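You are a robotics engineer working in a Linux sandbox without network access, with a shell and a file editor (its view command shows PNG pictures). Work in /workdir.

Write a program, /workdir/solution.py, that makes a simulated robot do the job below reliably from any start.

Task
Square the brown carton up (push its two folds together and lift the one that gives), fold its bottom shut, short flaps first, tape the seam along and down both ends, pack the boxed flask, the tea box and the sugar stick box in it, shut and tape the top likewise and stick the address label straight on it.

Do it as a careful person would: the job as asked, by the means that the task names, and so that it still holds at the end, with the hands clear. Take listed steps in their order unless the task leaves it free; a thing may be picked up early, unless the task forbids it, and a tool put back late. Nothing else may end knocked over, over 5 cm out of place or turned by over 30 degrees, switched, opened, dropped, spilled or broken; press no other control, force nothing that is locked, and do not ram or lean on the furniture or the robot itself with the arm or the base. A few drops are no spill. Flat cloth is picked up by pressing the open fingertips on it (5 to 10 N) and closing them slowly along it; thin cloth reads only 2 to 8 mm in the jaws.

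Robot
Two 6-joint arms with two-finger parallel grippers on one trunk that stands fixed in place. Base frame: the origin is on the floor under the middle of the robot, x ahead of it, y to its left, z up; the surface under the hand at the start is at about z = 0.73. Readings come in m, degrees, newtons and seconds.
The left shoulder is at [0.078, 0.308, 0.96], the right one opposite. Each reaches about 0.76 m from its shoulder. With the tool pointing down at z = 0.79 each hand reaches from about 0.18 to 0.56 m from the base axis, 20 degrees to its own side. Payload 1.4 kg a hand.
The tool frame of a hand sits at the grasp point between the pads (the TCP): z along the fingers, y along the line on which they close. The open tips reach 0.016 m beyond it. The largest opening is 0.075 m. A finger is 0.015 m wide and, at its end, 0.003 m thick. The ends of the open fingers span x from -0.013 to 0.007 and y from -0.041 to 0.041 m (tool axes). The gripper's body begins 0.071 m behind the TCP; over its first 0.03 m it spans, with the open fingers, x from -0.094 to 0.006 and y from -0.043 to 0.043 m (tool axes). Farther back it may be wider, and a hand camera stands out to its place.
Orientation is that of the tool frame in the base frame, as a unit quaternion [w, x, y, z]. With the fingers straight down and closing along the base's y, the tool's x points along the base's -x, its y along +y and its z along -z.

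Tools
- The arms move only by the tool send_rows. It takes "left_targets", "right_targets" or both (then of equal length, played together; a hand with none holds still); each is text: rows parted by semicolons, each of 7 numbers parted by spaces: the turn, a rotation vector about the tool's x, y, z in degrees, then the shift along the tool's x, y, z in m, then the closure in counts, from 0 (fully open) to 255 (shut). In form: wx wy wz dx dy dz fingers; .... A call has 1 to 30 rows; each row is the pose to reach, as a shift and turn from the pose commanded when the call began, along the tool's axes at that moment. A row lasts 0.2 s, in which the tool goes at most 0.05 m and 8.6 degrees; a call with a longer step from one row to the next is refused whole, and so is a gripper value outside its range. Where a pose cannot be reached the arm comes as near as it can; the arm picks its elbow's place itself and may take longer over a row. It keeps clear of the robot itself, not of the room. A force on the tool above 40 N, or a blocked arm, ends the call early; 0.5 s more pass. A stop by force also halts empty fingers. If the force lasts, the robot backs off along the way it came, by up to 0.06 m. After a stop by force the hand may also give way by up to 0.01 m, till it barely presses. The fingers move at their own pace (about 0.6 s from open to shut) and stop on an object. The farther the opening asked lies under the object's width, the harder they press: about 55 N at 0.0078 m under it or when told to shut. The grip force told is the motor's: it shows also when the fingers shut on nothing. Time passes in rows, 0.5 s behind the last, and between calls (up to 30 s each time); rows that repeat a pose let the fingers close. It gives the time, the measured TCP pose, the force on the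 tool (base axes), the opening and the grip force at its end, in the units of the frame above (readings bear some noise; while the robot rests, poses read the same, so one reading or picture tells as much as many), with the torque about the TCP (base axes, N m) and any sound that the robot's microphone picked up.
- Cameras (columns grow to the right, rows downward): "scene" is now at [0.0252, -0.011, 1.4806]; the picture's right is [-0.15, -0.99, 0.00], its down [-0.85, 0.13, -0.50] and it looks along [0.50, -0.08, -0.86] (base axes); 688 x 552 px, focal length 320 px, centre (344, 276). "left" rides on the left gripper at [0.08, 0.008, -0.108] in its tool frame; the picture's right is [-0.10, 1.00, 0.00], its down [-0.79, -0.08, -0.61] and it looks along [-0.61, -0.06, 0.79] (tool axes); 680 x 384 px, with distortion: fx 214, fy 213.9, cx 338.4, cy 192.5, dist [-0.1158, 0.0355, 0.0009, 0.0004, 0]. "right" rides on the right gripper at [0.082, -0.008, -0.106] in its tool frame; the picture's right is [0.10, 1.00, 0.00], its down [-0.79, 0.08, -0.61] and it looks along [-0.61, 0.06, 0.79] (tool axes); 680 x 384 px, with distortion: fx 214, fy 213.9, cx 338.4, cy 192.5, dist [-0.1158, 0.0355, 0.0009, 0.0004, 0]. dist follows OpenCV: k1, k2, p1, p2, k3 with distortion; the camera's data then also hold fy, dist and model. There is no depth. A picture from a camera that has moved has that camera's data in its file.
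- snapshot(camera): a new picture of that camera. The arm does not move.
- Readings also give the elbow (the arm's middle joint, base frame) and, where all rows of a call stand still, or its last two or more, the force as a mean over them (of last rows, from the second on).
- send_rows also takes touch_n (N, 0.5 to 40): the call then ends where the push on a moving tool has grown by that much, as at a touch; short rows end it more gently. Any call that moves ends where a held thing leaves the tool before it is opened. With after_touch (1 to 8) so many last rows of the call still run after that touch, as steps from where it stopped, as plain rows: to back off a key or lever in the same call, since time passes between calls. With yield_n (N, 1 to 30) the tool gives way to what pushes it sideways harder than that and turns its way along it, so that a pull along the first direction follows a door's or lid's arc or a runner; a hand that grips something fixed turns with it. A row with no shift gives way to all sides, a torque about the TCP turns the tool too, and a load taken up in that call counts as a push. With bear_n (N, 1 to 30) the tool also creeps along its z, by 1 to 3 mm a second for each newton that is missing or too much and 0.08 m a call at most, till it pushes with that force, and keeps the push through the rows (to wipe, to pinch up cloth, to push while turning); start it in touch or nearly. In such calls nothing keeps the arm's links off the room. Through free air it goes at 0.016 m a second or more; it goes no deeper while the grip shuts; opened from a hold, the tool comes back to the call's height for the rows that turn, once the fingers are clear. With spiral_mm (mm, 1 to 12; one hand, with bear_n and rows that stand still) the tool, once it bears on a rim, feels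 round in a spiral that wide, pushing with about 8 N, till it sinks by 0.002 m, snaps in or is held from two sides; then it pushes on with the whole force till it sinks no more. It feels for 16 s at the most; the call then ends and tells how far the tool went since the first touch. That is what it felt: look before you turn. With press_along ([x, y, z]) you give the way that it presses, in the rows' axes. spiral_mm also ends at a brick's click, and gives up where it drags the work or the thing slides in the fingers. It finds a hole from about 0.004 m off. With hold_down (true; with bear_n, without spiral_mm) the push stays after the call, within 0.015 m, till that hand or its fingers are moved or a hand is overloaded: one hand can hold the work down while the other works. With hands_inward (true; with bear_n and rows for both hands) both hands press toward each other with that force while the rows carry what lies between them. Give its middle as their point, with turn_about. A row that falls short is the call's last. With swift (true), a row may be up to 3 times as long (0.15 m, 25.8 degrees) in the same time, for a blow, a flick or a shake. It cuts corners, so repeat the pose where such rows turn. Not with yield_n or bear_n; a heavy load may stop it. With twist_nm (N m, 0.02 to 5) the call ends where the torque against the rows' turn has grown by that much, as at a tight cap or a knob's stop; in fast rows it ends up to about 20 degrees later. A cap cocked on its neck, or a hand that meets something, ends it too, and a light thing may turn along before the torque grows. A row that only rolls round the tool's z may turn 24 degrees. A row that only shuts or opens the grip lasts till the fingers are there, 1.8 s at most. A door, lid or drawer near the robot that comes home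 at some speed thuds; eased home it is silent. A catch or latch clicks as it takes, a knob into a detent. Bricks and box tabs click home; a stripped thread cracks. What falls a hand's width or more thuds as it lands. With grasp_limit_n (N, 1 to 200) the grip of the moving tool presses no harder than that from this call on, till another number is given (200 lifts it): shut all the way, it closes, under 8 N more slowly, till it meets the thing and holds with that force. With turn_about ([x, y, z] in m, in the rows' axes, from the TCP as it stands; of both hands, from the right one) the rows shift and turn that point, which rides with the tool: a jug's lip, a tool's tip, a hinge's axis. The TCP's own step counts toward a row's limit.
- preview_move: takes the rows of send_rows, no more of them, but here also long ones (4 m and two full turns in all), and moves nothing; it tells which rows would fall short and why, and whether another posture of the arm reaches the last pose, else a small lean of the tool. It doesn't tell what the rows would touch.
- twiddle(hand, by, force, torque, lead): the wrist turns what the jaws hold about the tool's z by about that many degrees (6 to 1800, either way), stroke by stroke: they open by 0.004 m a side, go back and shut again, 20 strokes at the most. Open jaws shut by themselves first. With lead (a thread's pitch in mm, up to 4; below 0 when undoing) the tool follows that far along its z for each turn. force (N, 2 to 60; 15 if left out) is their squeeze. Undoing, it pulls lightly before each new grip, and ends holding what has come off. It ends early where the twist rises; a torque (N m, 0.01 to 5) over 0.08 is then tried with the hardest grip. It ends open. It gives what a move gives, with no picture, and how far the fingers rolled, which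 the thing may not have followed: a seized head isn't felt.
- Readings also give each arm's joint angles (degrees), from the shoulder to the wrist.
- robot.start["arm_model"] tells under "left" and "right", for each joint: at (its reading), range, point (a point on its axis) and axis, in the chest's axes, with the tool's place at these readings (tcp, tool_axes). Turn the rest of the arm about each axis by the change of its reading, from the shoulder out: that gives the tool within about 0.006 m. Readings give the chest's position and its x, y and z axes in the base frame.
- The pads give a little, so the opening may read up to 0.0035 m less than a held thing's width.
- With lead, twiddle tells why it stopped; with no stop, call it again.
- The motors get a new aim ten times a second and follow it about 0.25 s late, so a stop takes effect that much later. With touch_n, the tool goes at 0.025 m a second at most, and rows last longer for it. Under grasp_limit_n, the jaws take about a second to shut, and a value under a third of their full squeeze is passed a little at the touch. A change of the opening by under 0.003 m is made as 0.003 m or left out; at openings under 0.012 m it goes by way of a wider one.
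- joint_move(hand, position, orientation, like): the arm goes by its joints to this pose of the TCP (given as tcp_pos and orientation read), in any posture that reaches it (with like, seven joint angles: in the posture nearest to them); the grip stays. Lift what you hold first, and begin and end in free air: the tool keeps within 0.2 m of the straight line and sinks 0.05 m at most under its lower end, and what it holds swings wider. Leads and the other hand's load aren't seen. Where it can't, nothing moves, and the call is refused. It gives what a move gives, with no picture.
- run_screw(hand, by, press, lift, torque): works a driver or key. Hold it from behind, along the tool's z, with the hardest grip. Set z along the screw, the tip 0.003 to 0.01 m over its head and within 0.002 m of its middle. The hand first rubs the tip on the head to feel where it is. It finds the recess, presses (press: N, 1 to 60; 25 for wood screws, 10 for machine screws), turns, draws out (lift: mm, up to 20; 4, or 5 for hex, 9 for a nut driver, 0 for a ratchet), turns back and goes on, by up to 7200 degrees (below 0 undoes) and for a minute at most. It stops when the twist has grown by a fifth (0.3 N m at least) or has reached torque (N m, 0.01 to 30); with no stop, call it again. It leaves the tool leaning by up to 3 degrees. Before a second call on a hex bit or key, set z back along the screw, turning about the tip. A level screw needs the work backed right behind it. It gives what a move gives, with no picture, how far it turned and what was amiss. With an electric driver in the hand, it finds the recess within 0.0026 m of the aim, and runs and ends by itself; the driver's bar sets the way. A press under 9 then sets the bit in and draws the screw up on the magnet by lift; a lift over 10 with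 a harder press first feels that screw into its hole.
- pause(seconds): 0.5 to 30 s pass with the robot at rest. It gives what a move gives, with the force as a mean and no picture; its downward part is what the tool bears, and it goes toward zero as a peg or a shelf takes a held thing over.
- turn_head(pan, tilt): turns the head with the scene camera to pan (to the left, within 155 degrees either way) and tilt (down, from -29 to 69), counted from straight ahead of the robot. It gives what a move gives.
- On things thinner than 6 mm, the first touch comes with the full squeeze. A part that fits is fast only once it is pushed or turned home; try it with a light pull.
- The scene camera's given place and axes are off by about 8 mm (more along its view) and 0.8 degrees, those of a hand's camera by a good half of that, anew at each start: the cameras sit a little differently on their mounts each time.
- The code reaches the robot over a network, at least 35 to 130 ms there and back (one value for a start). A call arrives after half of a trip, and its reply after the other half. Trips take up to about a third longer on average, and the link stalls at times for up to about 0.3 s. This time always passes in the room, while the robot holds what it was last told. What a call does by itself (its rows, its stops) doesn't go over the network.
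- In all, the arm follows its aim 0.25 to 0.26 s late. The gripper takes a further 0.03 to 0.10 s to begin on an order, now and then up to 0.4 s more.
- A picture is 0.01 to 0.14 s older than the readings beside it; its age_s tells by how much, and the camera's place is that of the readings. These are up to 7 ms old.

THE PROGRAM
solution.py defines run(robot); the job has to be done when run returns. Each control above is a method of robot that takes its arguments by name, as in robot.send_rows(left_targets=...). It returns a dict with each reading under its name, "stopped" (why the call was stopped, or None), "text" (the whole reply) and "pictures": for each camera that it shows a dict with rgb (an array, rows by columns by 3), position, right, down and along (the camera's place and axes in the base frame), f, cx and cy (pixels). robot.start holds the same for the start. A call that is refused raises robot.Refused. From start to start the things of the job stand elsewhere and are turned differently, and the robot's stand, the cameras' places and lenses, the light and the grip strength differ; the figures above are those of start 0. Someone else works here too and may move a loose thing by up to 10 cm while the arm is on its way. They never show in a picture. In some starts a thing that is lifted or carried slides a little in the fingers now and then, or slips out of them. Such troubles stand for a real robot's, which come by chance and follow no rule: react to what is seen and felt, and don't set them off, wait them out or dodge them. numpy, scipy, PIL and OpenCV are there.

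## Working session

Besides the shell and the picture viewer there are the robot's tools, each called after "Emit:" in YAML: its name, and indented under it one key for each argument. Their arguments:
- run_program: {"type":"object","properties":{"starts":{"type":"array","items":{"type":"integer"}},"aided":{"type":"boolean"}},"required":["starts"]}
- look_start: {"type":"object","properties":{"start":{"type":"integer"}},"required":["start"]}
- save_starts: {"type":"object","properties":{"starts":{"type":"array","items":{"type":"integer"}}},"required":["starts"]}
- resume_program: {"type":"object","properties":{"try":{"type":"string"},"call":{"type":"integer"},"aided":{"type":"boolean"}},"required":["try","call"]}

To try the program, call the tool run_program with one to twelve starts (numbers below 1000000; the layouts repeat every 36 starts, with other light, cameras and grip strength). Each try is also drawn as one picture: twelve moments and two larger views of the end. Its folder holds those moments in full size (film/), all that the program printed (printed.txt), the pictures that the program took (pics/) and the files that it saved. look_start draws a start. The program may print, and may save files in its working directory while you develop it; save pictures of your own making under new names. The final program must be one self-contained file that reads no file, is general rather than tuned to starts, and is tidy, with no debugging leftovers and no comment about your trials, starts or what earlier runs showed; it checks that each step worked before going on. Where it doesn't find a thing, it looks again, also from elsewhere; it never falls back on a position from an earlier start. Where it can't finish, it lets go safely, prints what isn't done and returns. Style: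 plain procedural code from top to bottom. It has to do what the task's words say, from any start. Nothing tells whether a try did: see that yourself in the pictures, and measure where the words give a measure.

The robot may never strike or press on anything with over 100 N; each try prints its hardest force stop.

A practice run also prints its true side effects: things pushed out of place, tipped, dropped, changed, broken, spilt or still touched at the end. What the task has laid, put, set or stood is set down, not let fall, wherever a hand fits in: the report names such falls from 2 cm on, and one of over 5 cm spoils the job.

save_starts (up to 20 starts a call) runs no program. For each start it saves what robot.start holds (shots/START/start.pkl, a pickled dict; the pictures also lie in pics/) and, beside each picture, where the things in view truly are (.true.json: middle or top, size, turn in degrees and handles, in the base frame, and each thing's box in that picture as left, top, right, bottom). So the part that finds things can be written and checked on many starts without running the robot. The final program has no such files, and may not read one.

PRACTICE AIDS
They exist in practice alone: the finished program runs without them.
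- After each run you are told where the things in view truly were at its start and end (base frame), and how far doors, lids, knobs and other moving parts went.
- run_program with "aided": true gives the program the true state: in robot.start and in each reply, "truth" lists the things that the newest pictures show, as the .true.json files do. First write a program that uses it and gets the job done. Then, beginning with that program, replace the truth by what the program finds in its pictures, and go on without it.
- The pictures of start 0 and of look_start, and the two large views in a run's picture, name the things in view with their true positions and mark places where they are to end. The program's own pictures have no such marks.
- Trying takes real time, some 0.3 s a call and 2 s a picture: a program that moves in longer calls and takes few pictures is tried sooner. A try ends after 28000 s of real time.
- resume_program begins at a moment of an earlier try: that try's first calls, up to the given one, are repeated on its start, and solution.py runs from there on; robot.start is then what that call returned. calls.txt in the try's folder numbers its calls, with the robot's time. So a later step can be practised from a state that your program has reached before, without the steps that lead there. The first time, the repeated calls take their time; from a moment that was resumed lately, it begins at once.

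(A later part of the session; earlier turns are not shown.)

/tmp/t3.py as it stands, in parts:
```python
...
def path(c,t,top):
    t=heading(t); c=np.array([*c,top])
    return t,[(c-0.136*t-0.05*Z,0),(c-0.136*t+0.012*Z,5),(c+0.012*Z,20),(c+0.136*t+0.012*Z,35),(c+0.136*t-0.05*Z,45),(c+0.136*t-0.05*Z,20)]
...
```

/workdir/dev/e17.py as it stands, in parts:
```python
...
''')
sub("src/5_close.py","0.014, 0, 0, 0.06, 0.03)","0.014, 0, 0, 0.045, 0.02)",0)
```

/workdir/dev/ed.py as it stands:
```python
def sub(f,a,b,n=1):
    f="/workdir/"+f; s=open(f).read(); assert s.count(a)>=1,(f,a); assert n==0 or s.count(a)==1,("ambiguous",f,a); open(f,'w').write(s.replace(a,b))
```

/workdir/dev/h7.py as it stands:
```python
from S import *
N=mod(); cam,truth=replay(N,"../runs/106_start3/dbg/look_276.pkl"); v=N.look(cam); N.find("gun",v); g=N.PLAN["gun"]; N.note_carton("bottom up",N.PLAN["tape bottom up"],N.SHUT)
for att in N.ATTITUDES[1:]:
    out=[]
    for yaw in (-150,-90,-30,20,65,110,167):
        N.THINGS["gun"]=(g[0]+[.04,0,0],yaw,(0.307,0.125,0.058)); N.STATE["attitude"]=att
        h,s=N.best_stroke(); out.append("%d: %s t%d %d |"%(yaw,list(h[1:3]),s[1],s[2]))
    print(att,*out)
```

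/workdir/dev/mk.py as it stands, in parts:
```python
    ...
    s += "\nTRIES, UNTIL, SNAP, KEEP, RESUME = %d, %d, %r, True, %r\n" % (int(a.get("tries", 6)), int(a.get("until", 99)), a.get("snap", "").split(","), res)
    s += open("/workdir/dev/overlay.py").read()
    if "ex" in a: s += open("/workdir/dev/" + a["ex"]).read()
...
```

```bash
cd /workdir; cat src/3_things.py; cat src/6_pack.py src/7_label.py
```

```text
# ---------------------------------------------------------------- moving loose things

# A grasp is a thing's name with the TCP's place and the tool's axes in the thing's own frame.
WEIGHT = {"flask": 2.5, "tea": 0.7, "sugar": 1.0, "gun": 3.8}
GUN_BALLS = np.array([[0.033, 0.0075, 0.029, 0.06], [0.1, -0.035, 0.029, 0.036], [0.135, -0.045, 0.029, 0.03],
                      [-0.09, -0.018, 0.029, 0.02], [-0.135, -0.018, 0.029, 0.02]])
HANDLE = np.array([-0.052, -0.018, 0.026])
FOR_TAPING = ("gun", HANDLE, tool(180, 105))


def box_grasp(name, pitch, ahead):
    return name, np.array([ahead, 0, THINGS[name][2][2] - 0.004]), tool(0, pitch)


def holding(grasp, origin, axes, width=0.0, borne=1.0, push=(0, 0, 0), at=(0, 0, 0)):
    """The way that puts a grasped thing's frame at `origin`, bears part of its weight and pushes at its point `at`."""
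    name, spot, grip = grasp
    weight, balance = borne * WEIGHT[name] * Z, np.array([0.02 * (name == "gun"), 0, 0.025])
    twist = np.cross(axes @ (balance - spot), weight) + np.cross(axes @ (at - spot), push)
    return way(origin + axes @ spot, axes @ grip, width, weight + push, twist=twist)


def over(grasp, place, rise, width=0.0, borne=0.0):
    return holding(grasp, place[0] + rise * Z, turn(Z, place[1]), width, borne)


def cover(grasp, size=None):
    """Balls, in the tool's axes, that cover a grasped thing."""
    name, spot, grip = grasp
    balls = GUN_BALLS
    if name in BOXES:
        length, width, height = size
        balls = np.array([[x, 0, height / 2, 0.65 * width] for x in np.linspace(-0.5, 0.5, 4) * (length - width)])
    return [np.c_[(balls[:, :3] - spot) @ grip, balls[:, 3]]]


def grasp_ease(hand, grasp, place, things):
    return ease(hand, [over(grasp, place, rise, WIDE) for rise in (0, 0.075)], things)


def pick_up(hand, grasp, yaw):
    """Takes a thing, whose yaw is counted as `yaw`, and lifts it a little."""
    name = grasp[0]
    place = THINGS[name] = (THINGS[name][0], yaw, THINGS[name][2])
    travel(hand, over(grasp, place, 0.06, WIDE))
    if find(name, look(hand)) and apart(place, THINGS[name]) < (0.022 if name == "gun" else 0.015):
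        place = blend(place, (THINGS[name][0], yaw + wrap(THINGS[name][1] - yaw, 180)), 0 if name == "gun" else 0.6)
    else:
        rest(hand)
        survey(name)
        check(apart(place, THINGS[name]) < 0.012, "the %s was moved" % name)
        travel(hand, over(grasp, place, 0.06, WIDE))
    move(hand, over(grasp, place, 0.04, WIDE), speed=0.1)
    trim(hand)
    move(hand, over(grasp, place, 0, WIDE), speed=0.08)
    check(lag(hand)[2] < 0.01, "the fingers don't get down beside the " + name)
    move(hand, over(grasp, place, 0), grasp_limit_n=200 if name == "gun" else 14)
    check(opening(hand) > 0.015, "the %s isn't in the jaws" % name)
    length, width, height = THINGS.pop(name)[2]
    if name in BOXES and abs(opening(hand) + 0.001 - height) < abs(opening(hand) + 0.001 - width):
        width, height = height, width
    ARMS[hand].update(held=cover(grasp, (length, width, height)), grasp=grasp, source=(*place[:2], (length, width, height)))
    move(hand, over(grasp, place, 0.01, borne=1), over(grasp, place, 0.075, borne=1), speed=0.08)
    glance()


def vacant(place, size):
    return all(gap((*place[:2], size), THINGS[name]) > 0.003 for name in BOXES if name in THINGS)


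def put_down(hand, place):
    grasp = ARMS[hand]["grasp"]
    travel(hand, over(grasp, place, 0.075, borne=1))
    glance()
    check(vacant(place, ARMS[hand]["source"][2]), "something lies where the %s is to go" % grasp[0])
    trim(hand)
    move(hand, over(grasp, place, 0.015, borne=1), speed=0.08)
    if lag(hand)[2] > 0.012:
        move(hand, over(grasp, place, 0.075, borne=1), speed=0.08)
        raise Trouble("the %s doesn't get down to the table" % grasp[0])
    move(hand, over(grasp, place, 0, borne=1), over(grasp, place, -0.004), speed=0.05)
    width = min(opening(hand) + 0.025, WIDE)
    ARMS[hand]["held"] = []
    THINGS[grasp[0]] = (*place[:2], ARMS[hand]["source"][2])
    move(hand, over(grasp, place, 0, width))
    move(hand, over(grasp, place, 0.07, width), speed=0.1)


def put_back(hand):
    """Sets down what a hand holds where it came from, or on the nearest free spot."""
    centre, yaw, size = ARMS[hand]["source"]
    spots = [(centre + distance * heading(angle), yaw) for distance in (0, 0.03, 0.06, 0.09, 0.12) for angle in range(0, 360, 45)]
    free = [spot for spot in spots if vacant(spot, size) and grasp_ease(hand, ARMS[hand]["grasp"], spot, obstacles()) > 0]
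    put_down(hand, (free + spots)[0])


def let_go(hand):
    """Sets down what a hand holds, or opens it, and draws it back."""
    untrim(hand)
    if ARMS[hand]["held"] and opening(hand) > 0.015:
        put_back(hand)
    else:
        (p, R), width = pose(hand), min(opening(hand) + 0.015, WIDE)
        ARMS[hand]["held"] = []
        move(hand, *[way(p, R, width)] * 3, way(p - 0.06 * R[:, 2] + 0.02 * Z, R, width), speed=0.08)


def gun_grasp(start, goal, things):
    """How well the gun can be carried from one place to another, and the best grasp for that."""
    best = -np.inf, None
    for axes in [tool(0, pitch) for pitch in (65, 55, 72, 45, 38)] + [tool(180, pitch) for pitch in (105, 90, 75)]:
        rating = min(grasp_ease("right", ("gun", HANDLE, axes), place, things) for place in (start, goal))
        if rating > best[0]:
            best = rating, ("gun", HANDLE, axes)
    return best


def leading(hold, part, turned, tip, width=0.0):
    """The right hand on the gun, which is part of the way to its working place, turned, and tipped over about its length.
    The hold is a spot on the gun, the end to which the hand points, and the hand's pitch, swing and lean."""
    (centre, yaw, _), (roll, droop), (spot, end, pitch, swing, lean) = THINGS["gun"], STATE["attitude"], hold
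    grip = gun_frame((0, 0, 0), roll, droop)[1].T @ turn(Z, swing) @ turn(X, lean) @ tool(end, pitch)
    x = *(centre + part * (PLAN["gun"][0] + 0.04 * X - centre))[:2], yaw + turned
    middle, axes = gun_frame(x, roll + tip, np.interp(abs(tip), (0, 55, 84), (droop, 0, 19)))
    p, R = middle + axes @ spot, axes @ grip
    lowest = (p + R @ TIP)[2] - abs(R[2, 1]) * (width / 2 + 0.003)
    return way(p + max(TABLE + 0.003 - lowest, 0) * Z, R, width)


def best_stroke():
    """The hold on the gun's handle or roller, and the stroke, that gain most. The hand may be askew, to reach further."""
    (centre, yaw, _), (roll, droop), things = THINGS["gun"], STATE["attitude"], obstacles("gun")
    middle, axes = gun_frame((0, 0, 0), roll, droop)
    parts = [middle - TABLE * Z + part @ axes.T for part in (ROLL, NOSE)]
    bulk = [(centre + turn(Z, yaw) @ (part.mean(0) * (1, 1, 0)), yaw, np.r_[np.ptp(part, axis=0)[:2], part[:, 2].max()] - 0.015) for part in parts]
    strokes = [(part, turned, 0) for part in (1, 0.6, 0.3) for turned in (part * wrap(PLAN["gun"][1] - yaw), 0)]
    strokes += [(1, turned, {90: -55, 180: 84, 270: 55}[roll]) for turned in (0, -25, 25, -50, 50, -75, 75, -100, 100) if roll]
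    spots = [(x, -0.018, 0) for x in (-0.075, -0.1, -0.13)] + [(0.1415, -0.0505, 0)]
    best = -np.inf, None, None
    for hold in product(spots, (0, 180), (42, 55, 70, 90, 105, 118), (0, -25, 25), (0, -25, 25, -48, 48)):
        roller = hold[0][0] > 0
        askew = abs(hold[3]) + abs(hold[4]) + 30 * roller
        reach = min(ease("right", [leading(hold, 0, 0, 0, WIDE)], things + bulk[:2 - roller]), 0.5)
        for part, turned, tip in strokes:
            gain = 0.15 * part + (0.6 - abs(turned) / 500 if tip else 0.15 * bool(turned)) - askew / 100 - abs(hold[0][0])
            if reach + gain > best[0] and not (askew and tip or roller and turned):
                p, R = leading(hold, part, turned, tip)[:2]
                rating = min(reach, ease("right", [leading(hold, part, turned, 0), way(p, R, 0.05), way(p - 0.07 * R[:, 2] + 0.02 * Z, R, 0.05)], things))
                best = max(best, (rating + gain, hold, (part, turned, tip)))
    check(best[0] > -2, "the gun lies out of reach")
    return best[1:]


def lead_gun():
    """Draws the gun over the table toward its working place, and there tips it on to its next side unless it lies flat."""
    hold, (part, turned, tip) = best_stroke()
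    (p, R), steps = leading(hold, 0, 0, 0, WIDE)[:2], np.linspace(0.125, 1, 8)
    travel("right", way(p - 0.05 * R[:, 2] + 0.03 * Z, R, WIDE))
    move("right", way(p - 0.04 * R[:, 2], R), speed=0.08)
    trim("right")
    move("right", way(p, R), speed=0.06)
    move("right", leading(hold, 0, 0, 0, 0.055), leading(hold, 0, 0, 0), speed=0.03, grasp_limit_n=15 if any(hold[3:]) or hold[0][0] > 0 else 200)
    move("right", *[leading(hold, k * part, k * turned, 0) for k in steps], *[leading(hold, part, turned, k * tip) for k in steps], speed=0.06, spin=25)
    width = min(opening("right") + 0.03, WIDE)
    p, R = leading(hold, part, turned, tip, width)[:2]
    THINGS["gun"] = blend(THINGS["gun"], PLAN["gun"], part)[0], THINGS["gun"][1] + turned, THINGS["gun"][2]
    move("right", *[way(p, R, width)] * 4, way(p - 0.08 * R[:, 2], R, width), speed=0.06)
    rest("right")


def shift_gun(goal):
    """Carries the gun to a place. If it lies too far out or not on its side plate, that is put right first."""
    for _ in range(8):
        rating, grasp = gun_grasp(THINGS["gun"], goal, obstacles("gun"))
        if STATE["attitude"] == ON_PLATE and (rating > 0.15 or apart(THINGS["gun"], PLAN["gun"]) < 0.07):
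            pick_up("right", grasp, THINGS["gun"][1])
            put_down("right", goal)
            rest("right")
            survey("gun")
            return
        lead_gun()
        survey("gun")
    raise Trouble("the gun can't be laid flat within reach")


def towing(box, hold, up, width=0.0):
    """A hand from above on a standing flap. The hold is the flap's number, the place along it, and the hand's swing and pitch."""
    flap, along, swing, pitch = hold
    outward = box[1] + 90 * (flap + 1)
    R, tip = tool(outward + swing, pitch), box[0] + turn(Z, outward) @ [(0.1218, 0.0868)[flap % 2], along, up]
    return way(tip - R @ TIP, R, width)


def tow(place):
    """Draws the open carton by one of its flaps to a place, or as far toward it as one hold reaches."""
    start, things, goal = find_carton(), obstacles("carton"), on_rim(STATE["form"], place)

    def rating(option):
        hand, part, *hold = option
        return part + min(0.6, ease(hand, [towing(box, hold, up, 0.05) for box in (start, blend(start, goal, part)) for up in (0.055, 0.12)], things))

    hand, part, *hold = max(product(HANDS, (1, 0.6), range(4), (0, -0.045, 0.045), (-90, 90), (75, 62, 90, 110, 125)), key=rating)
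    goal = blend(start, goal, part)
    travel(hand, towing(start, hold, 0.125, 0.06))
    confirm_carton()
    move(hand, towing(start, hold, 0.058, 0.06), speed=0.08)
    move(hand, towing(start, hold, 0.058), grasp_limit_n=40)
    check(opening(hand) > 0.0012, "a flap isn't in the jaws")
    move(hand, *[towing(blend(start, goal, part), hold, 0.06) for part in np.linspace(0.1, 1, 10)], speed=0.06, spin=20)
    note_carton(STATE["form"], goal)
    move(hand, *[towing(goal, hold, up, 0.04) for up in (0.06, 0.06, 0.06, 0.125)], speed=0.08)
    rest(hand)
    return find_carton()


def dragging(place, spot, rise=0.0, push=(0, 0, 0)):
    """Open fingertips on a spot of the carton's top: how far to the left of its middle, how high, and the hand's swing."""
    along, top, swing = spot
    R, tip = tool(place[1] + swing, 80), on_table(*place[0][:2]) + along * heading(place[1] + 90) + (top + rise) * Z
    return way(tip - R @ TIP, R, WIDE, push, tip)


def drag(start, goal, spots, press):
    """Slides the carton over the table with fingertips pressed on each hand's spot. Only two hands can turn it."""
    def through(*stages, speed):
        follow({hand: [dragging(blend(start, goal, part), spot, rise, press * (0.45 * pull * pulls[hand] - down * Z))
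                       for part, rise, down, pull in stages] for hand, spot in spots.items()}, speed=speed, spin=20)

    goal, pulls = blend(start, goal, 1 + min(0.4, 0.02 / len(spots) / apart(start, goal))), {}
    for hand, spot in spots.items():
        shift = dragging(goal, spot)[0] - dragging(start, spot)[0]
        pulls[hand] = shift / max(np.linalg.norm(shift), 0.02)
        travel(hand, dragging(start, spot, 0.05))
    confirm_carton()
    through((0, 0.015, 0, 0), speed=0.08)
    trim(*spots)
    through((0, 0, 0, 0), (0, 0, 1, 0), speed=0.05)
    through(*[(part, 0, 1, 1) for part in (0, 0.25, 0.5, 0.75, 1)], speed=0.06)
    through((1, 0, 1, 0), (1, 0, 0, 0), (1, 0.06, 0, 0), speed=0.08)


def slide_to(goal):
    """Slides the shut carton to a place, unless it is near enough, and returns how it then stands."""
    box = find_carton(SHUT)
    for _ in range(3):
        if apart(box, (goal[0], box[1])) > 0.02:
            drag(box, (goal[0], box[1]), {"right": (0, RIM[STATE["form"]] + 0.004, 0)}, 8)
            note_carton(STATE["form"], (goal[0], box[1]), SHUT)
            rest("right")
            box = find_carton(SHUT)
    return box


# ---------------------------------------------------------------- packing

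# The boxes lie side by side along the seam. For each: where it is grasped, its middle along the carton, where across it
# the box comes down, pushes to make room and ends, and the tilt that keeps the hand off the wall.
LANES = {"flask": (0.015, 0.02, (0.035, 0.054, 0.051), 22), "tea": (0.035, 0.003, (-0.015, 0.007, 0.003), 14),
         "sugar": (0.01, 0.05, (-0.056, -0.037, -0.054), -18)}


def packing_grasp(name):
    return box_grasp(name, 55, LANES[name][0])


def packing_yaw(name, things):
    """How well the left hand can take a box for packing, and the box's yaw counted from the end that suits."""
    centre, yaw, _ = things[name]
    others = [thing for other, thing in things.items() if other != name]
    return max((grasp_ease("left", packing_grasp(name), (centre, turned), others), turned) for turned in (wrap(yaw), wrap(yaw + 180)))


def in_carton(grasp, size, place, along, across, rise, tilt, width=0.0, borne=1.0):
    """A box whose middle is over this place in the carton, and its lowest edge `rise` over the floor."""
    axes = turn(Z, place[1] - 90) @ turn(X, tilt)
    low = size[1] / 2 * sin(abs(tilt)) + size[2] / 2 * cos(tilt)
    middle = on_table(*place[0][:2]) + turn(Z, place[1]) @ [across, -along, 0.0075 + low + rise]
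    return holding(grasp, middle - axes[:, 2] * size[2] / 2, axes, width, borne)


def packing_ease(place, things):
    ways = []
    for name, (ahead, along, (_, _, across), tilt) in LANES.items():
        size = BOXES[name][0]
        grasp = (name, np.array([ahead, 0, size[2]]), tool(0, 55))
        ways += [in_carton(grasp, size, place, along, 0, 0.21, 0), in_carton(grasp, size, place, along, across, 0, tilt)]
    return ease("left", ways, things)


def pack(name):
    prepare(name)
    if name in DONE:
        return
    for _ in range(2):
        if packing_ease(THINGS["carton"], obstacles("carton")) < 0 and apart(THINGS["carton"], PLAN["pack"]) > 0.03:
            tow(PLAN["pack"])
    grasp, (_, along, (first, pushed, last), tilt) = packing_grasp(name), LANES[name]
    pick_up("left", grasp, packing_yaw(name, THINGS)[1])
    place, size = find_carton(), ARMS["left"]["source"][2]

    def at(*stage):
        return in_carton(grasp, size, place, along, *stage)

    travel("left", at(0, 0.225, 0))
    confirm_carton()
    move("left", at(0, 0.2, 0), speed=0.06)
    trim("left")
    try:
        move("left", at(0, 0.13, 0), at(first / 2, 0.09, tilt / 2), speed=0.08)
        for nearer in (0, 0.012, 0.024):
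            move("left", at(first - nearer, 0.06, tilt), at(first - nearer, 0.01, tilt), speed=0.06)
            if lag("left")[2] < 0.018:
                break
        move("left", at(pushed - nearer, 0.01, tilt), at(last - nearer, 0.006, tilt), speed=0.05)
        last -= nearer
        move("left", at(last, -0.004, tilt, 0, 0), speed=0.04)
        check(lag("left")[2] < 0.032, "the %s doesn't get down into the carton" % name)
        width = opening("left") + 0.007
        ARMS["left"]["held"] = []
        move("left", *[at(last, 0, tilt, width, 0)] * 3, at(last - 0.04 * sin(tilt), 0.04, tilt, width, 0), speed=0.05)
    finally:
        width = 0.0 if ARMS["left"]["held"] else 0.04
        if width:
            DONE.add(name)
        move("left", at(0, 0.1, 0, width, 0), at(0, 0.22, 0, width, 0), speed=0.12)
    rest("left")


# ---------------------------------------------------------------- the label

def pinching(tip, yaw, pitch, width=0.0):
    R = tool(yaw, pitch, 90)
    return way(tip - R @ [-0.003, 0, 0.016], R, width)


def at_feeder(label, inward, up=0.0, width=0.0):
    """The left hand's fingertips this far in from the label's free end."""
    centre, yaw = label[:2]
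    return pinching(centre + (inward - 0.083) * heading(yaw) + (0.075 + up) * Z, yaw, 23, width)


def on_lid(box, along, up):
    """A point over the middle line of the far long flap."""
    return box[0] + turn(Z, box[1]) @ [0.043, along, 0.004 + up]


def laying(box, along, up, pitch, width=0.0):
    return pinching(on_lid(box, along, up), box[1] - 90, pitch, width)


def dabbing(box, along, up, down=0.0, width=0.0):
    R = tool(box[1], 58)
    return way(on_lid(box, along, up) - R @ [-0.013, 0, 0.016], R, width, -down * Z, on_lid(box, along, up))


def labelling_ease(place, things):
    box, feeder = on_rim("upright", place), THINGS["feeder"]
    pulls = [at_feeder(feeder, 0.015, 0, 0.04), at_feeder(feeder, -0.04, 0, 0.04), at_feeder(feeder, -0.095, 0.08)]
    return min(ease("left", pulls, [carton_at("upright", place, SHUT)]), ease("left", [laying(box, 0.03, 0.065, 12), laying(box, 0.041, 0.006, 26)], things),
               ease("right", [dabbing(box, -0.13, 0.06), dabbing(box, 0.05, 0, 6), dragging(place, (0, 0.109, 0), 0.05)], things))


def find_label(view, guess, z):
    """The middle and the yaw of a label that lies at the height z, and how well it is seen."""
    light = cv2.morphologyEx(view["colour"][..., 2], cv2.MORPH_CLOSE, np.ones((3, 3)))
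    near = outline(view, posed([block((0, 0, z), (0.2, 0.16, 0))], *guess[0][:2], guess[1])) > 0
    paper = np.where(near & (distance(view, NEUTRAL) < 0.15), np.clip(3 * light + 0.3, -1, 1), -1)
    evidence = without_print(np.where(view["hidden"], np.nan, paper), 1)
    x, match = locate(view, lambda x: posed([block((0, 0, z), (0.114, 0.076, 0))], *x), evidence, [(*guess[0][:2], guess[1])], (0.015, 0.015, 10))
    return (on_table(*x[:2]), x[2]), match


def take_label():
    centre, yaw, _ = THINGS["feeder"]
    (centre, yaw), match = find_label(look(), (centre - 0.026 * heading(yaw), yaw), 0.075)
    check(match > 0.5, "the label isn't seen on the feeder")
    feeder = (centre + 0.026 * heading(yaw), yaw)
    travel("left", at_feeder(feeder, -0.04, 0, 0.04))
    move("left", at_feeder(feeder, -0.02, 0, 0.04), speed=0.08)
    trim("left")
    depth = 0.013
    for _ in range(4):
        move("left", at_feeder(feeder, depth, 0, 0.04), speed=0.05)
        move("left", at_feeder(feeder, depth), grasp_limit_n=20)
        caught = opening("left")
        if 0.00015 < caught < 0.002:
            break
        move("left", *[at_feeder(feeder, depth, 0, 0.04)] * 3)
        depth += -0.006 if caught > 0.002 else 0.005
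    check(opening("left") < 0.002, "the label isn't alone in the jaws")
    move("left", *[at_feeder(feeder, *stage) for stage in ((-0.005, 0.005), (-0.035, 0.015), (-0.065, 0.04), (-0.095, 0.08))], speed=0.05)
    ARMS["left"]["held"] = [np.array([[0, 0.015, 0.05, 0.04], [0, 0.03, 0.1, 0.04]])]


def stick_label():
    prepare("feeder")
    box = slide_to(PLAN["label"])
    take_label()
    travel("left", laying(box, 0.03, 0.1, 12))
    travel("right", dabbing(box, -0.13, 0.06))
    move("left", laying(box, 0.03, 0.065, 12), speed=0.06)
    trim("left")
    move("left", *[laying(box, *stage) for stage in ((0.03, 0.047, 12), (0.036, 0.03, 14), (0.04, 0.015, 20), (0.041, 0.006, 26))], speed=0.04)
    move("right", dabbing(box, -0.03, 0.04), dabbing(box, -0.03, 0.01), speed=0.1)
    move("right", dabbing(box, -0.03, 0, 6), speed=0.05)
    ARMS["left"]["held"] = []
    move("left", *[laying(box, 0.041, 0.012, 28, 0.014)] * 2, laying(box, 0.08, 0.014, 28, 0.014), speed=0.04)
    move("left", laying(box, 0.16, 0.06, 28, 0.014), speed=0.1)
    move("right", dabbing(box, -0.03, 0.015), speed=0.06)
    for along in (0, 0.03, -0.025):
        move("right", *[dabbing(box, along, up, down, 0.05) for up, down in ((0.015, 0), (0, 0), (0, 7), (0, 0), (0.015, 0))], speed=0.06)
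    move("right", dabbing(box, -0.025, 0.07, 0, 0.05), speed=0.1)
    rest(*HANDS)
    box = find_carton(SHUT)
    label, match = find_label(look(), (on_lid(box, 0, 0), box[1] - 90), 0.109)
    check(match > 0.5 and abs(wrap(label[1] - box[1] - 90, 180)) < 10, "the label isn't seen straight on the carton")
    DONE.add("label")
```

```bash
cd /workdir/dev; export OMP_NUM_THREADS=1 OPENBLAS_NUM_THREADS=1; cat > /tmp/e.py <<'E'
import sys; sys.path.insert(0,'/workdir/dev')
from ed import sub
sub("src/5_close.py","XXXX","XXXX",0) if False else None
sub("src/3_things.py","for turned in (0, -25, 25, -50, 50, -75, 75, -100, 100) if roll]","for turned in range(-175, 176, 25) if roll]")
E
cat ed.py; cat S.py; cd /workdir; python3 /tmp/e.py; cd dev; time python3 h7.py
```

```text
def sub(f,a,b,n=1):
    f="/workdir/"+f; s=open(f).read(); assert s.count(a)>=1,(f,a); assert n==0 or s.count(a)==1,("ambiguous",f,a); open(f,'w').write(s.replace(a,b))
"""offline access to the source"""
import types, glob, pickle, json, cv2, numpy as np
from cam import load
from V import sheet, draw
def source(): return "".join(open(f).read() for f in sorted(glob.glob("/workdir/src/[0-9]_*.py")))
def mod():
    N = types.ModuleType("N"); exec(compile(source(), "src", "exec"), N.__dict__); return N
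class Still:
    """a robot that shows given pictures"""
    def __init__(s, last, files): s.start = last; s.files = files
    def snapshot(s, camera): return dict(s.start, pictures={camera: load(s.files[camera])})
    def turn_head(s, **k): pass
def replay(N, file):
    camera, picture, state, truth = pickle.load(open(file, "rb")); st, arms, things, plan, *done = pickle.loads(state); N.DONE.clear(); N.DONE.update(*done)
    picture = dict(picture, rgb=cv2.imdecode(picture["rgb"], 1))
    class R:
        def snapshot(s, camera): return {"pictures": {camera: picture}}
    for d, new in ((N.STATE, st), (N.ARMS, arms), (N.THINGS, things), (N.PLAN, plan)): d.clear(); d.update(new)
    N.STATE["robot"] = R(); return camera, truth
(90, 6) -150: [180, 90] t-125 -55 | -90: [0, 42] t75 -55 | -30: [0, 42] t25 -55 | 20: [0, 42] t0 -55 | 65: [180, 105] t0 -55 | 110: [180, 90] t-45 0 | 167: [180, 55] t-102 0 |
(180, 4) -150: [180, 70] t0 84 | -90: [0, 105] t25 84 | -30: [0, 105] t-25 84 | 20: [0, 70] t45 0 | 65: [0, 105] t-125 84 | 110: [180, 70] t100 84 | 167: [180, 70] t-102 0 |
(270, 22) -150: [180, 90] t0 55 | -90: [0, 55] t0 55 | -30: [0, 42] t0 55 | 20: [0, 42] t-50 55 | 65: [0, 55] t-100 55 | 110: [180, 70] t-45 0 | 167: [180, 70] t-102 0 |
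(270, -48) -150: [180, 42] t25 55 | -90: [0, 105] t0 55 | -30: [0, 90] t0 55 | 20: [0, 70] t-25 55 | 65: [0, 70] t-75 55 | 110: [180, 42] t75 55 | 167: [180, 42] t75 55 |
real	0m14.323s
user	0m13.974s
sys	0m0.088s
```

```bash
cd /workdir/dev; export OMP_NUM_THREADS=1 OPENBLAS_NUM_THREADS=1; grep -n "gun flat" *.py ../src/*.py; sed -i 's/STATE\["gun flat"\] *= *True/STATE["attitude"]=N.ON_PLATE/' dry.py; grep -n "attitude" dry.py; cat dry.py | head -60; (time python3 g2.py | tail -15) 2>&1
```

```text
dry.py:13:    N.begin(R()); N.THINGS.clear(); N.THINGS.update(L[s][1]); N.STATE["edges"]=L[s][0]; N.STATE["shear"]=0; N.STATE["gun flat"]=True; N.STATE["gun place"]=N.THINGS["gun"]
sl.py:10:    print(round(N.find("gun",v),2),N.STATE["gun flat"],N.THINGS.get("gun",[0,0])[:2])
13:    N.begin(R()); N.THINGS.clear(); N.THINGS.update(L[s][1]); N.STATE["edges"]=L[s][0]; N.STATE["shear"]=0; N.STATE["attitude"]=N.ON_PLATE; N.STATE["gun place"]=N.THINGS["gun"]
"""dry run on layouts: python dry.py starts..."""
from S import *
import sys,time,traceback
from multiprocessing import Pool
L=pickle.load(open("layouts.pkl","rb"))
import os; VERB=os.environ.get('V')
def one(s):
    N=mod(); last=pickle.load(open(f'../shots/{s}/start.pkl','rb')); out=[]; worst={}
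    class R:
        Refused=RuntimeError; start=last
        def send_rows(s,**k): return dict(last,stopped=None,text="",heard="rip")
        def turn_head(s,**k): pass
    N.begin(R()); N.THINGS.clear(); N.THINGS.update(L[s][1]); N.STATE["edges"]=L[s][0]; N.STATE["shear"]=0; N.STATE["attitude"]=N.ON_PLATE; N.STATE["gun place"]=N.THINGS["gun"]
    N.read_pose=lambda h:N.ARMS[h]["way"][:2]; N.DONE.add("bearings"); N.confirm_carton=N.glance=N.recognise_carton=lambda:None; N.bare_length=lambda *a:0; N.settle=lambda h:None; N.note_slip=lambda:None
    N.opening=lambda h:max(N.ARMS[h]["way"][2],.022 if N.ARMS[h]["held"] else .001)
    N.look=lambda c="scene":None; N.find=lambda n,v:True; N.survey=lambda *a:None; N.check=lambda a,b:None
    N.find_label=lambda v,g,z:(g,1)
    def fc(folds=None,loose=4):
        N.note_carton(N.STATE["form"],N.THINGS["carton"],N.STATE["folds"] if folds is None else folds); return N.on_rim(N.STATE["form"],N.THINGS["carton"])
    N.find_carton=fc; po=N.point_of
    def point_of(h,spot):
        w=N.ARMS[h]["way"][3][:3]; return po(h,spot)+(w*.003 if np.linalg.norm(w)>12 else 0)
    ro=N.roller_on
    def roller_on(box):
        a,s,u=ro(box); return a+.03*(a<-.13 and u>-.006),s,u-.03*(a>.125)
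    N.roller_on=roller_on
    N.point_of=point_of; fo=N.follow; moves=[]
    def where():
        f=sys._getframe(2)
        while f.f_code.co_name in("move","both","travel","rest","roll","set_grip"): f=f.f_back
        return "%s:%d"%(f.f_code.co_name,f.f_lineno)
    def follow(paths,**k):
        at=where()
        def note(kind,v,limit):
            if v<limit: key=(at.split(":")[0],kind); worst[key]=min(worst.get(key,(9e9,)),(round(v),at.split(":")[1]))
        for h,path in paths.items():
            for p,Rr,w,wr in path:
                q,m=N.inverse(h,p,Rr)
                if m<-5 and VERB: print(at,h,p.round(2),q.round(),round(m))
                note(h[0]+"reach",min(m,N.spare(h,q+N.wind_up(h,q,wr))),1)
                b=N.body(h,q,N.ARMS[h]["way"][2] if w is None else w,N.ARMS[h]["held"])
                note(h[0]+"trunk",1000*N.room(*b,[]),0); trunk,N.TRUNK=N.TRUNK,[]
                for n in N.THINGS:
                    if n in("carton","flat") or (at.split(":")[0] in("pick_up","put_down") and N.gap(N.THINGS[n],(p,0,(0.01,0.01)))<.03): continue
                    note(h[0]+"hits "+n,1000*N.room(*b,N.obstacles(*[o for o in N.THINGS if o!=n])[:None if n=="leaflet" else 1]),0)
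                N.TRUNK=trunk
        if at.startswith("put_down") and k.get("speed")==.05: moves.append(N.ARMS[list(paths)[0]]["grasp"][0][0]+list(paths)[0][0].upper())
        fo(paths,**k)
    N.follow=follow; t=time.time(); N.rest(*N.HANDS)
    for name,step,_ in N.STEPS[1:]:
        N.STATE["scores"]={}
        try: step()
        except N.Trouble as e: out.append("TROUBLE %s: %s"%(name,e)); break
        if name.startswith("squar"): out.append("plan "+" ".join("%s%d"%(k[:2]+k[5:6],round(10*v)) for k,v in N.STATE["scores"].items() if v<.55)+"".join(" %s(%d %d %d)"%(k[:2],*N.PLAN[k][0][:2]*100,N.PLAN[k][1]) for k in("square","shut bottom up","tape bottom up","on end","pack")))
        if name.startswith("stick"): out.append("lab %.1f"%N.STATE["scores"]["label"])
    return "%d %ds %s "%(s,time.time()-t,"".join(moves))+"; ".join(out)+" "+"; ".join("%s:%s %s %d"%(k[0],v[1],k[1],v[0]) for k,v in worst.items())
if __name__=="__main__":
    for r in Pool(2).imap(one,map(int,sys.argv[1:])): print(r,flush=True)
    107_start3:272 0.82 0 176 [ 70.   4. 179.]
    108_start3:360 0.73 0 90 [-10. -33.  17.]
scene 1 179 / 184 match [0.57 0.68 0.79] mean [1.7 2.  1.3] sd [2.6 3.9 1.3]
    106_start6:150 0.75 270 90 [-7.  4. -9.]
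    106_start6:162 0.77 270 90 [ -5.   5. -10.]
    106_start6:168 0.76 270 90 [-6.  4. -9.]
    108_start3:324 0.62 270 90 [28.  4. -0.]
    108_start3:360 0.73 0 90 [-10. -33.  17.]
right 0 118 / 124 match [0.7  0.72 0.77] mean [1.3 3.7 1. ] sd [6.7 3.5 0.9]
    101_start7:099 0.69 0 0 [23.  2.  1.]
    102_start30:143 0.70 180 0 [ 562. -287.   -0.]
    102_start30:462 0.64 0 0 [ 6. 21.  8.]
    106_start6:164 0.68 270 90 [30.  3. -0.]
    107_start3:274 0.63 0 176 [ 26. -11.  34.]
    108_start3:362 0.54 0 90 [-318. -539. -125.]

real	2m29.401s
user	4m25.701s
sys	0m3.269s
```

```bash
cd /workdir; cat src/8_plan.py; cat dev/mk.py; cat dev/lg.py
```

```text
# ---------------------------------------------------------------- where the work is done

def clear(thing, things, overhang):
    """How well a footprint keeps off the things and on the table, on the scale of `ease`."""
    corners = posed([block(0, thing[2])], *thing[0][:2], thing[1])[0]
    near, left = STATE["edges"]
    return min(corners[:, 0].min() - near + overhang, left - corners[:, 1].max() + overhang, *[gap(thing, other) for other in things]) / 0.02


def choose(stage, x, y, yaw, turns, *ratings, span=0.12):
    """Plans a stage at the place near a nominal one whose worst rating is best. A place chosen before is preferred."""
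    steps = np.arange(-span, span + 0.001, 0.02)
    options = [(np.hypot(dx, dy) / 0.4 + abs(more) / 100, (on_table(x + dx, y + dy), yaw + more)) for dx in steps for dy in steps for more in turns]
    if stage in PLAN:
        options.append((np.hypot(*(PLAN[stage][0][:2] - (x, y))) / 0.4 - 0.3, PLAN[stage]))
    score = -np.inf
    for cost, place in sorted(options, key=lambda option: option[0]):
        value = 0.8
        for rating in ratings:
            if value - cost > score:
                value = min(value, rating(place))
        if value - cost > score:
            PLAN[stage], score = place, value - cost
            STATE.setdefault("scores", {})[stage] = value
    return PLAN[stage]


def squaring_zone(flat):
    return flat[0] + 0.055 * heading(flat[1] + 90), flat[1], (0.273, SPAN + 0.11, 0.18)


def make_plan():
    """Chooses the places, given the things that stay where they are. Returns the footprints that the boxes have to keep off."""
    fixed, zones = obstacles(*BOXES, "flat", "carton", "gun"), []
    centre, yaw, _ = STATE["gun place"]
    back = choose("gun back", *centre[:2], yaw, (0, -9, 9, -17, 17), lambda place: gun_grasp(place, place, fixed)[0] + 0.4, span=0.02)
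    choose("gun", 0.42, -0.5, 65, (0, -10, 10, -20), lambda place: clear((*place, (0.2, 0.1, 0.06)), fixed, 0.015),
           lambda place: grasp_ease("right", FOR_TAPING, place, fixed), lambda place: gun_grasp(back, place, fixed)[0] + 0.4)
    near = fixed + [(*PLAN["gun"], (0.307, 0.125, 0.058))]

    def stands(place, overhang=0.07):
        return clear(carton_at("upright", place), fixed, overhang)

    for form in ("upright",) if "bottom taped" in DONE else ("upright", "bottom up"):
        shut = choose("shut " + form, 0.455, -0.15, 5, (0, -7, 7), stands, lambda place: folding_ease(on_rim(form, place), near))
        tape = choose("tape " + form, 0.46, -0.13, 60, (0, -5, 7, 14), stands, lambda place: stands(blend(shut, place, 0.5)),
                      lambda place: taping_ease(on_rim(form, place), fixed),
                      lambda place: 1 if form == "upright" else tumbling_ease(place, place, HIGH_HOLD, near))
        if form == "bottom up":
            zones += [carton_at(form, blend(shut, tape, part)) for part in (0, 0.5, 1)]
    pack = choose("pack", 0.44, -0.08, 50, (0, -15, 15), lambda place: stands(place, 0.09), lambda place: packing_ease(place, fixed),
                  lambda place: pinching_ease(on_rim("upright", place), near),
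                  lambda place: standing_ease("on end", place, (place[0], place[1] - 90), near, 3)[0])
    tipped = (pack[0], pack[1] - 90)
    zones.append(carton_at("upright", THINGS["carton"] if STATE["form"] == "upright" else pack))
    if STATE["form"] not in ("on end", "upright"):
        centre, yaw = (THINGS["carton"] if "bottom taped" in DONE else PLAN["tape bottom up"])[:2]
        PLAN.pop("lift", None)
        start = choose("lift", *centre[:2], yaw, (0, -7, -14), stands, lambda place: 0.3 + tumbling_ease(place, place, LOW_HOLD, near), span=0.1)
        on_end = choose("on end", 0.43, -0.11, 0, (0, -10, -20), lambda place: clear(carton_at("on end", place), fixed, 0.07),
                        lambda place: min(clear(part, fixed, 0.15) for part in swept(start, place) + trail("on end", place, tipped)),
                        lambda place: tumbling_ease(start, place, TIPPING[1:] + ((90, 0.05, 0.03),), near),
                        lambda place: standing_ease("on end", place, tipped, near)[0])
        zones += [carton_at("bottom up", start), carton_at("on end", on_end), *swept(start, on_end), *trail("on end", on_end, tipped)]
    if "flat" in THINGS:
        flat, around = THINGS["flat"], obstacles(*BOXES, "flat")
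        centre, yaw = choose("square", *flat[0][:2], flat[1], [0] + [yaw - flat[1] for yaw in (-15, -5, 5, 15, 25)],
                             lambda place: clear(squaring_zone(place), around, 0.08), lambda place: squaring_ease(place, around),
                             lambda place: standing_ease("lying", tube_of(place), PLAN["shut bottom up"], around)[0],
                             lambda place: 1 if abs(place[1] - flat[1]) < 4 else turning_ease((place, (place[0], flat[1])), around) + 0.3, span=0.16)
        zones += [flat, squaring_zone((centre, yaw)), (centre + (SPAN / 2 + 0.07) * heading(yaw + 90), yaw, (0.2, 0.14, 0.1))]
    if "top taped" in DONE:
        centre, yaw, _ = THINGS["carton"]
        choose("label", *centre[:2], yaw, (0,), stands, lambda place: labelling_ease(place, fixed), span=0.16)
    return zones


def parked(name, things, zones):
    """How well a box keeps out of the way and lies ready for packing."""
    others = [thing for other, thing in things.items() if other not in (name, "flat", "carton")]
    room_left = min(clear(things[name], zones + others, 0.025), 1)
    return room_left if room_left < 0 else min(room_left, packing_yaw(name, {**dict(enumerate(others)), name: things[name], "carton": zones_carton(zones)})[0])


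def zones_carton(zones):
    return carton_at("upright", THINGS["carton"] if STATE["form"] == "upright" else PLAN["pack"])


def shifting_grasp(name, goal, things):
    """The best hand, grasp and pair of yaws to take a box from where it lies to a goal."""
    others = [thing for other, thing in things.items() if other != name]
    options = []
    for hand in HANDS:
        for pitch, ahead in ((70, 0), (85, 0), (55, 0), (45, -0.03)):
            grasp = box_grasp(name, pitch, ahead)
            ends = [max((grasp_ease(hand, grasp, (place[0], yaw), others), yaw) for yaw in (wrap(place[1]), wrap(place[1] + 180)))
                    for place in (things[name], goal)]
            options.append((min(ends[0][0], ends[1][0]), hand, grasp, ends[0][1], ends[1][1]))
            if options[-1][0] > 0.6:
                return options[-1]
    return max(options, key=lambda option: option[0])


def parking_moves(zones):
    """A few moves after which all boxes that lie on the table are well parked."""
    names = [name for name in BOXES if name in THINGS]
    near, left = STATE["edges"]
    chance, best, score = np.random.default_rng(0), [], min([parked(name, THINGS, zones) for name in names] + [1])
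    for _ in range(60):
        if score > 0.25 - 0.15 * len(best):
            break
        things, moves, worst = dict(THINGS), [], 1
        for name in chance.permutation(names):
            if parked(name, things, zones) < 0.3 or chance.random() < 0.2:
                spots = [(on_table(*chance.uniform((near + 0.04, 0.05), (0.6, min(left - 0.03, 0.42)))), chance.uniform(-100, 20), things[name][2]) for _ in range(80)]
                goal = max(spots, key=lambda spot: parked(name, {**things, name: spot}, zones) - apart(spot, things[name]))
                rating, *shift = shifting_grasp(name, goal, things)
                things[name], worst = goal, min(worst, rating + 0.3)
                moves.append((goal, *shift))
        value = min(worst, *[parked(name, things, zones) for name in names]) - 0.15 * len(moves)
        if value > score:
            best, score = moves, value
    STATE.setdefault("scores", {})["park"] = score
    return best


def prepare(*needed):
    """Looks at the table, plans the places and moves boxes that are in the way."""
    if "carton" in THINGS:
        find_carton()
    survey(*needed, *[name for name in BOXES if name not in DONE])
    for name in BOXES:
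        if name in THINGS and STATE["form"] == "upright" and gap((THINGS[name][0], 0, (0, 0)), THINGS["carton"]) < 0:
            del THINGS[name]
            DONE.add(name)
    moves = parking_moves(make_plan())
    for goal, hand, grasp, yaw, goal_yaw in moves:
        rest(*[other for other in HANDS if other != hand])
        pick_up(hand, grasp, yaw)
        put_down(hand, (goal[0], goal_yaw))
    if moves:
        rest(*HANDS)
        survey(*[name for name in needed if name not in DONE])


#!/usr/bin/env python3
"""mk.py [until=N] [snap=f1,f2] [resume=RUN:CALL] [ex=file] [clean] -> solution.py"""
import sys, glob, base64, zlib, py_compile
a = dict(x.split("=", 1) if "=" in x else (x, 1) for x in sys.argv[1:])
s = "".join(open(f).read() for f in sorted(glob.glob("/workdir/src/[0-9]_*.py")))
if "clean" not in a:
    res = None
    if "resume" in a:
        run, call = a["resume"].split(":")
        res = (int(call), base64.b64encode(zlib.compress(open(f"/workdir/runs/{run}/dbg/ck_{call}.pkl", "rb").read())).decode())
    s += "\nTRIES, UNTIL, SNAP, KEEP, RESUME = %d, %d, %r, True, %r\n" % (int(a.get("tries", 6)), int(a.get("until", 99)), a.get("snap", "").split(","), res)
    s += open("/workdir/dev/overlay.py").read()
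    if "ex" in a: s += open("/workdir/dev/" + a["ex"]).read()
open("/workdir/solution.py", "w").write(s); py_compile.compile("/workdir/solution.py", doraise=True)
#!/usr/bin/env python3
"""lg.py RUN [from [to]] [all] : short view of a log"""
import sys,glob,re
a=sys.argv[1:]; full="all" in a; a=[x for x in a if x!="all"]
for d in sorted(glob.glob("/workdir/runs/%s"%(a[0]+"*"*("_" not in a[0])))):
    lo,hi=(int(a[1]) if len(a)>1 else 0),(int(a[2]) if len(a)>2 else 9999); print("##",d.split("/")[-1])
    for l in open(d+"/log.txt"):
        m=re.match(r"(\d+) \d+s (.*)",l)
        if not m: print(l.rstrip()[:200]); continue
        n,t=int(m[1]),m[2].rstrip(" |")
        if not lo<=n<=hi or t.strip()=="survey": continue
        if len(a)<2 and not re.search(r"TROUBLE|STOP|SHORT|BARE|SLIP|LABEL|=====|END|Traceback",t): continue
        if not full:
            if re.match(r"(take_looks|let_go|pick_up|put_down|get_bearings)",t) and "STOP" not in t and not re.search(r"\| (?!(tea|sugar|flask|gun)=\S+$)\S",t): continue
            if re.match(r"\S+\dT ",t) and not re.search(r"\| +\S",t): continue
            t=re.sub(r"([LR])\[[^]]*\]",r"\1",t); t=re.sub(r" F\[[^]]*\]","",t)
        print(n,re.sub(" +"," ",t)[:260])
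```

```bash
cd /workdir; python3 dev/mk.py tries=5; cd dev; export OMP_NUM_THREADS=1 OPENBLAS_NUM_THREADS=1; timeout 500 python3 dry.py 1 3
```

```text
1 12s sLtLfLgRgRgRgR plan pa-2 sq(42 -14 15) sh(43 -12 5) ta(46 -14 60) on(41 -10 0) pa(40 -5 35); lab 0.8 
3 11s sLfLtLgRgRgRgR plan pa2 sq(43 -14 15) sh(43 -12 5) ta(46 -14 60) on(41 -10 0) pa(40 -5 35); lab 0.8 
```

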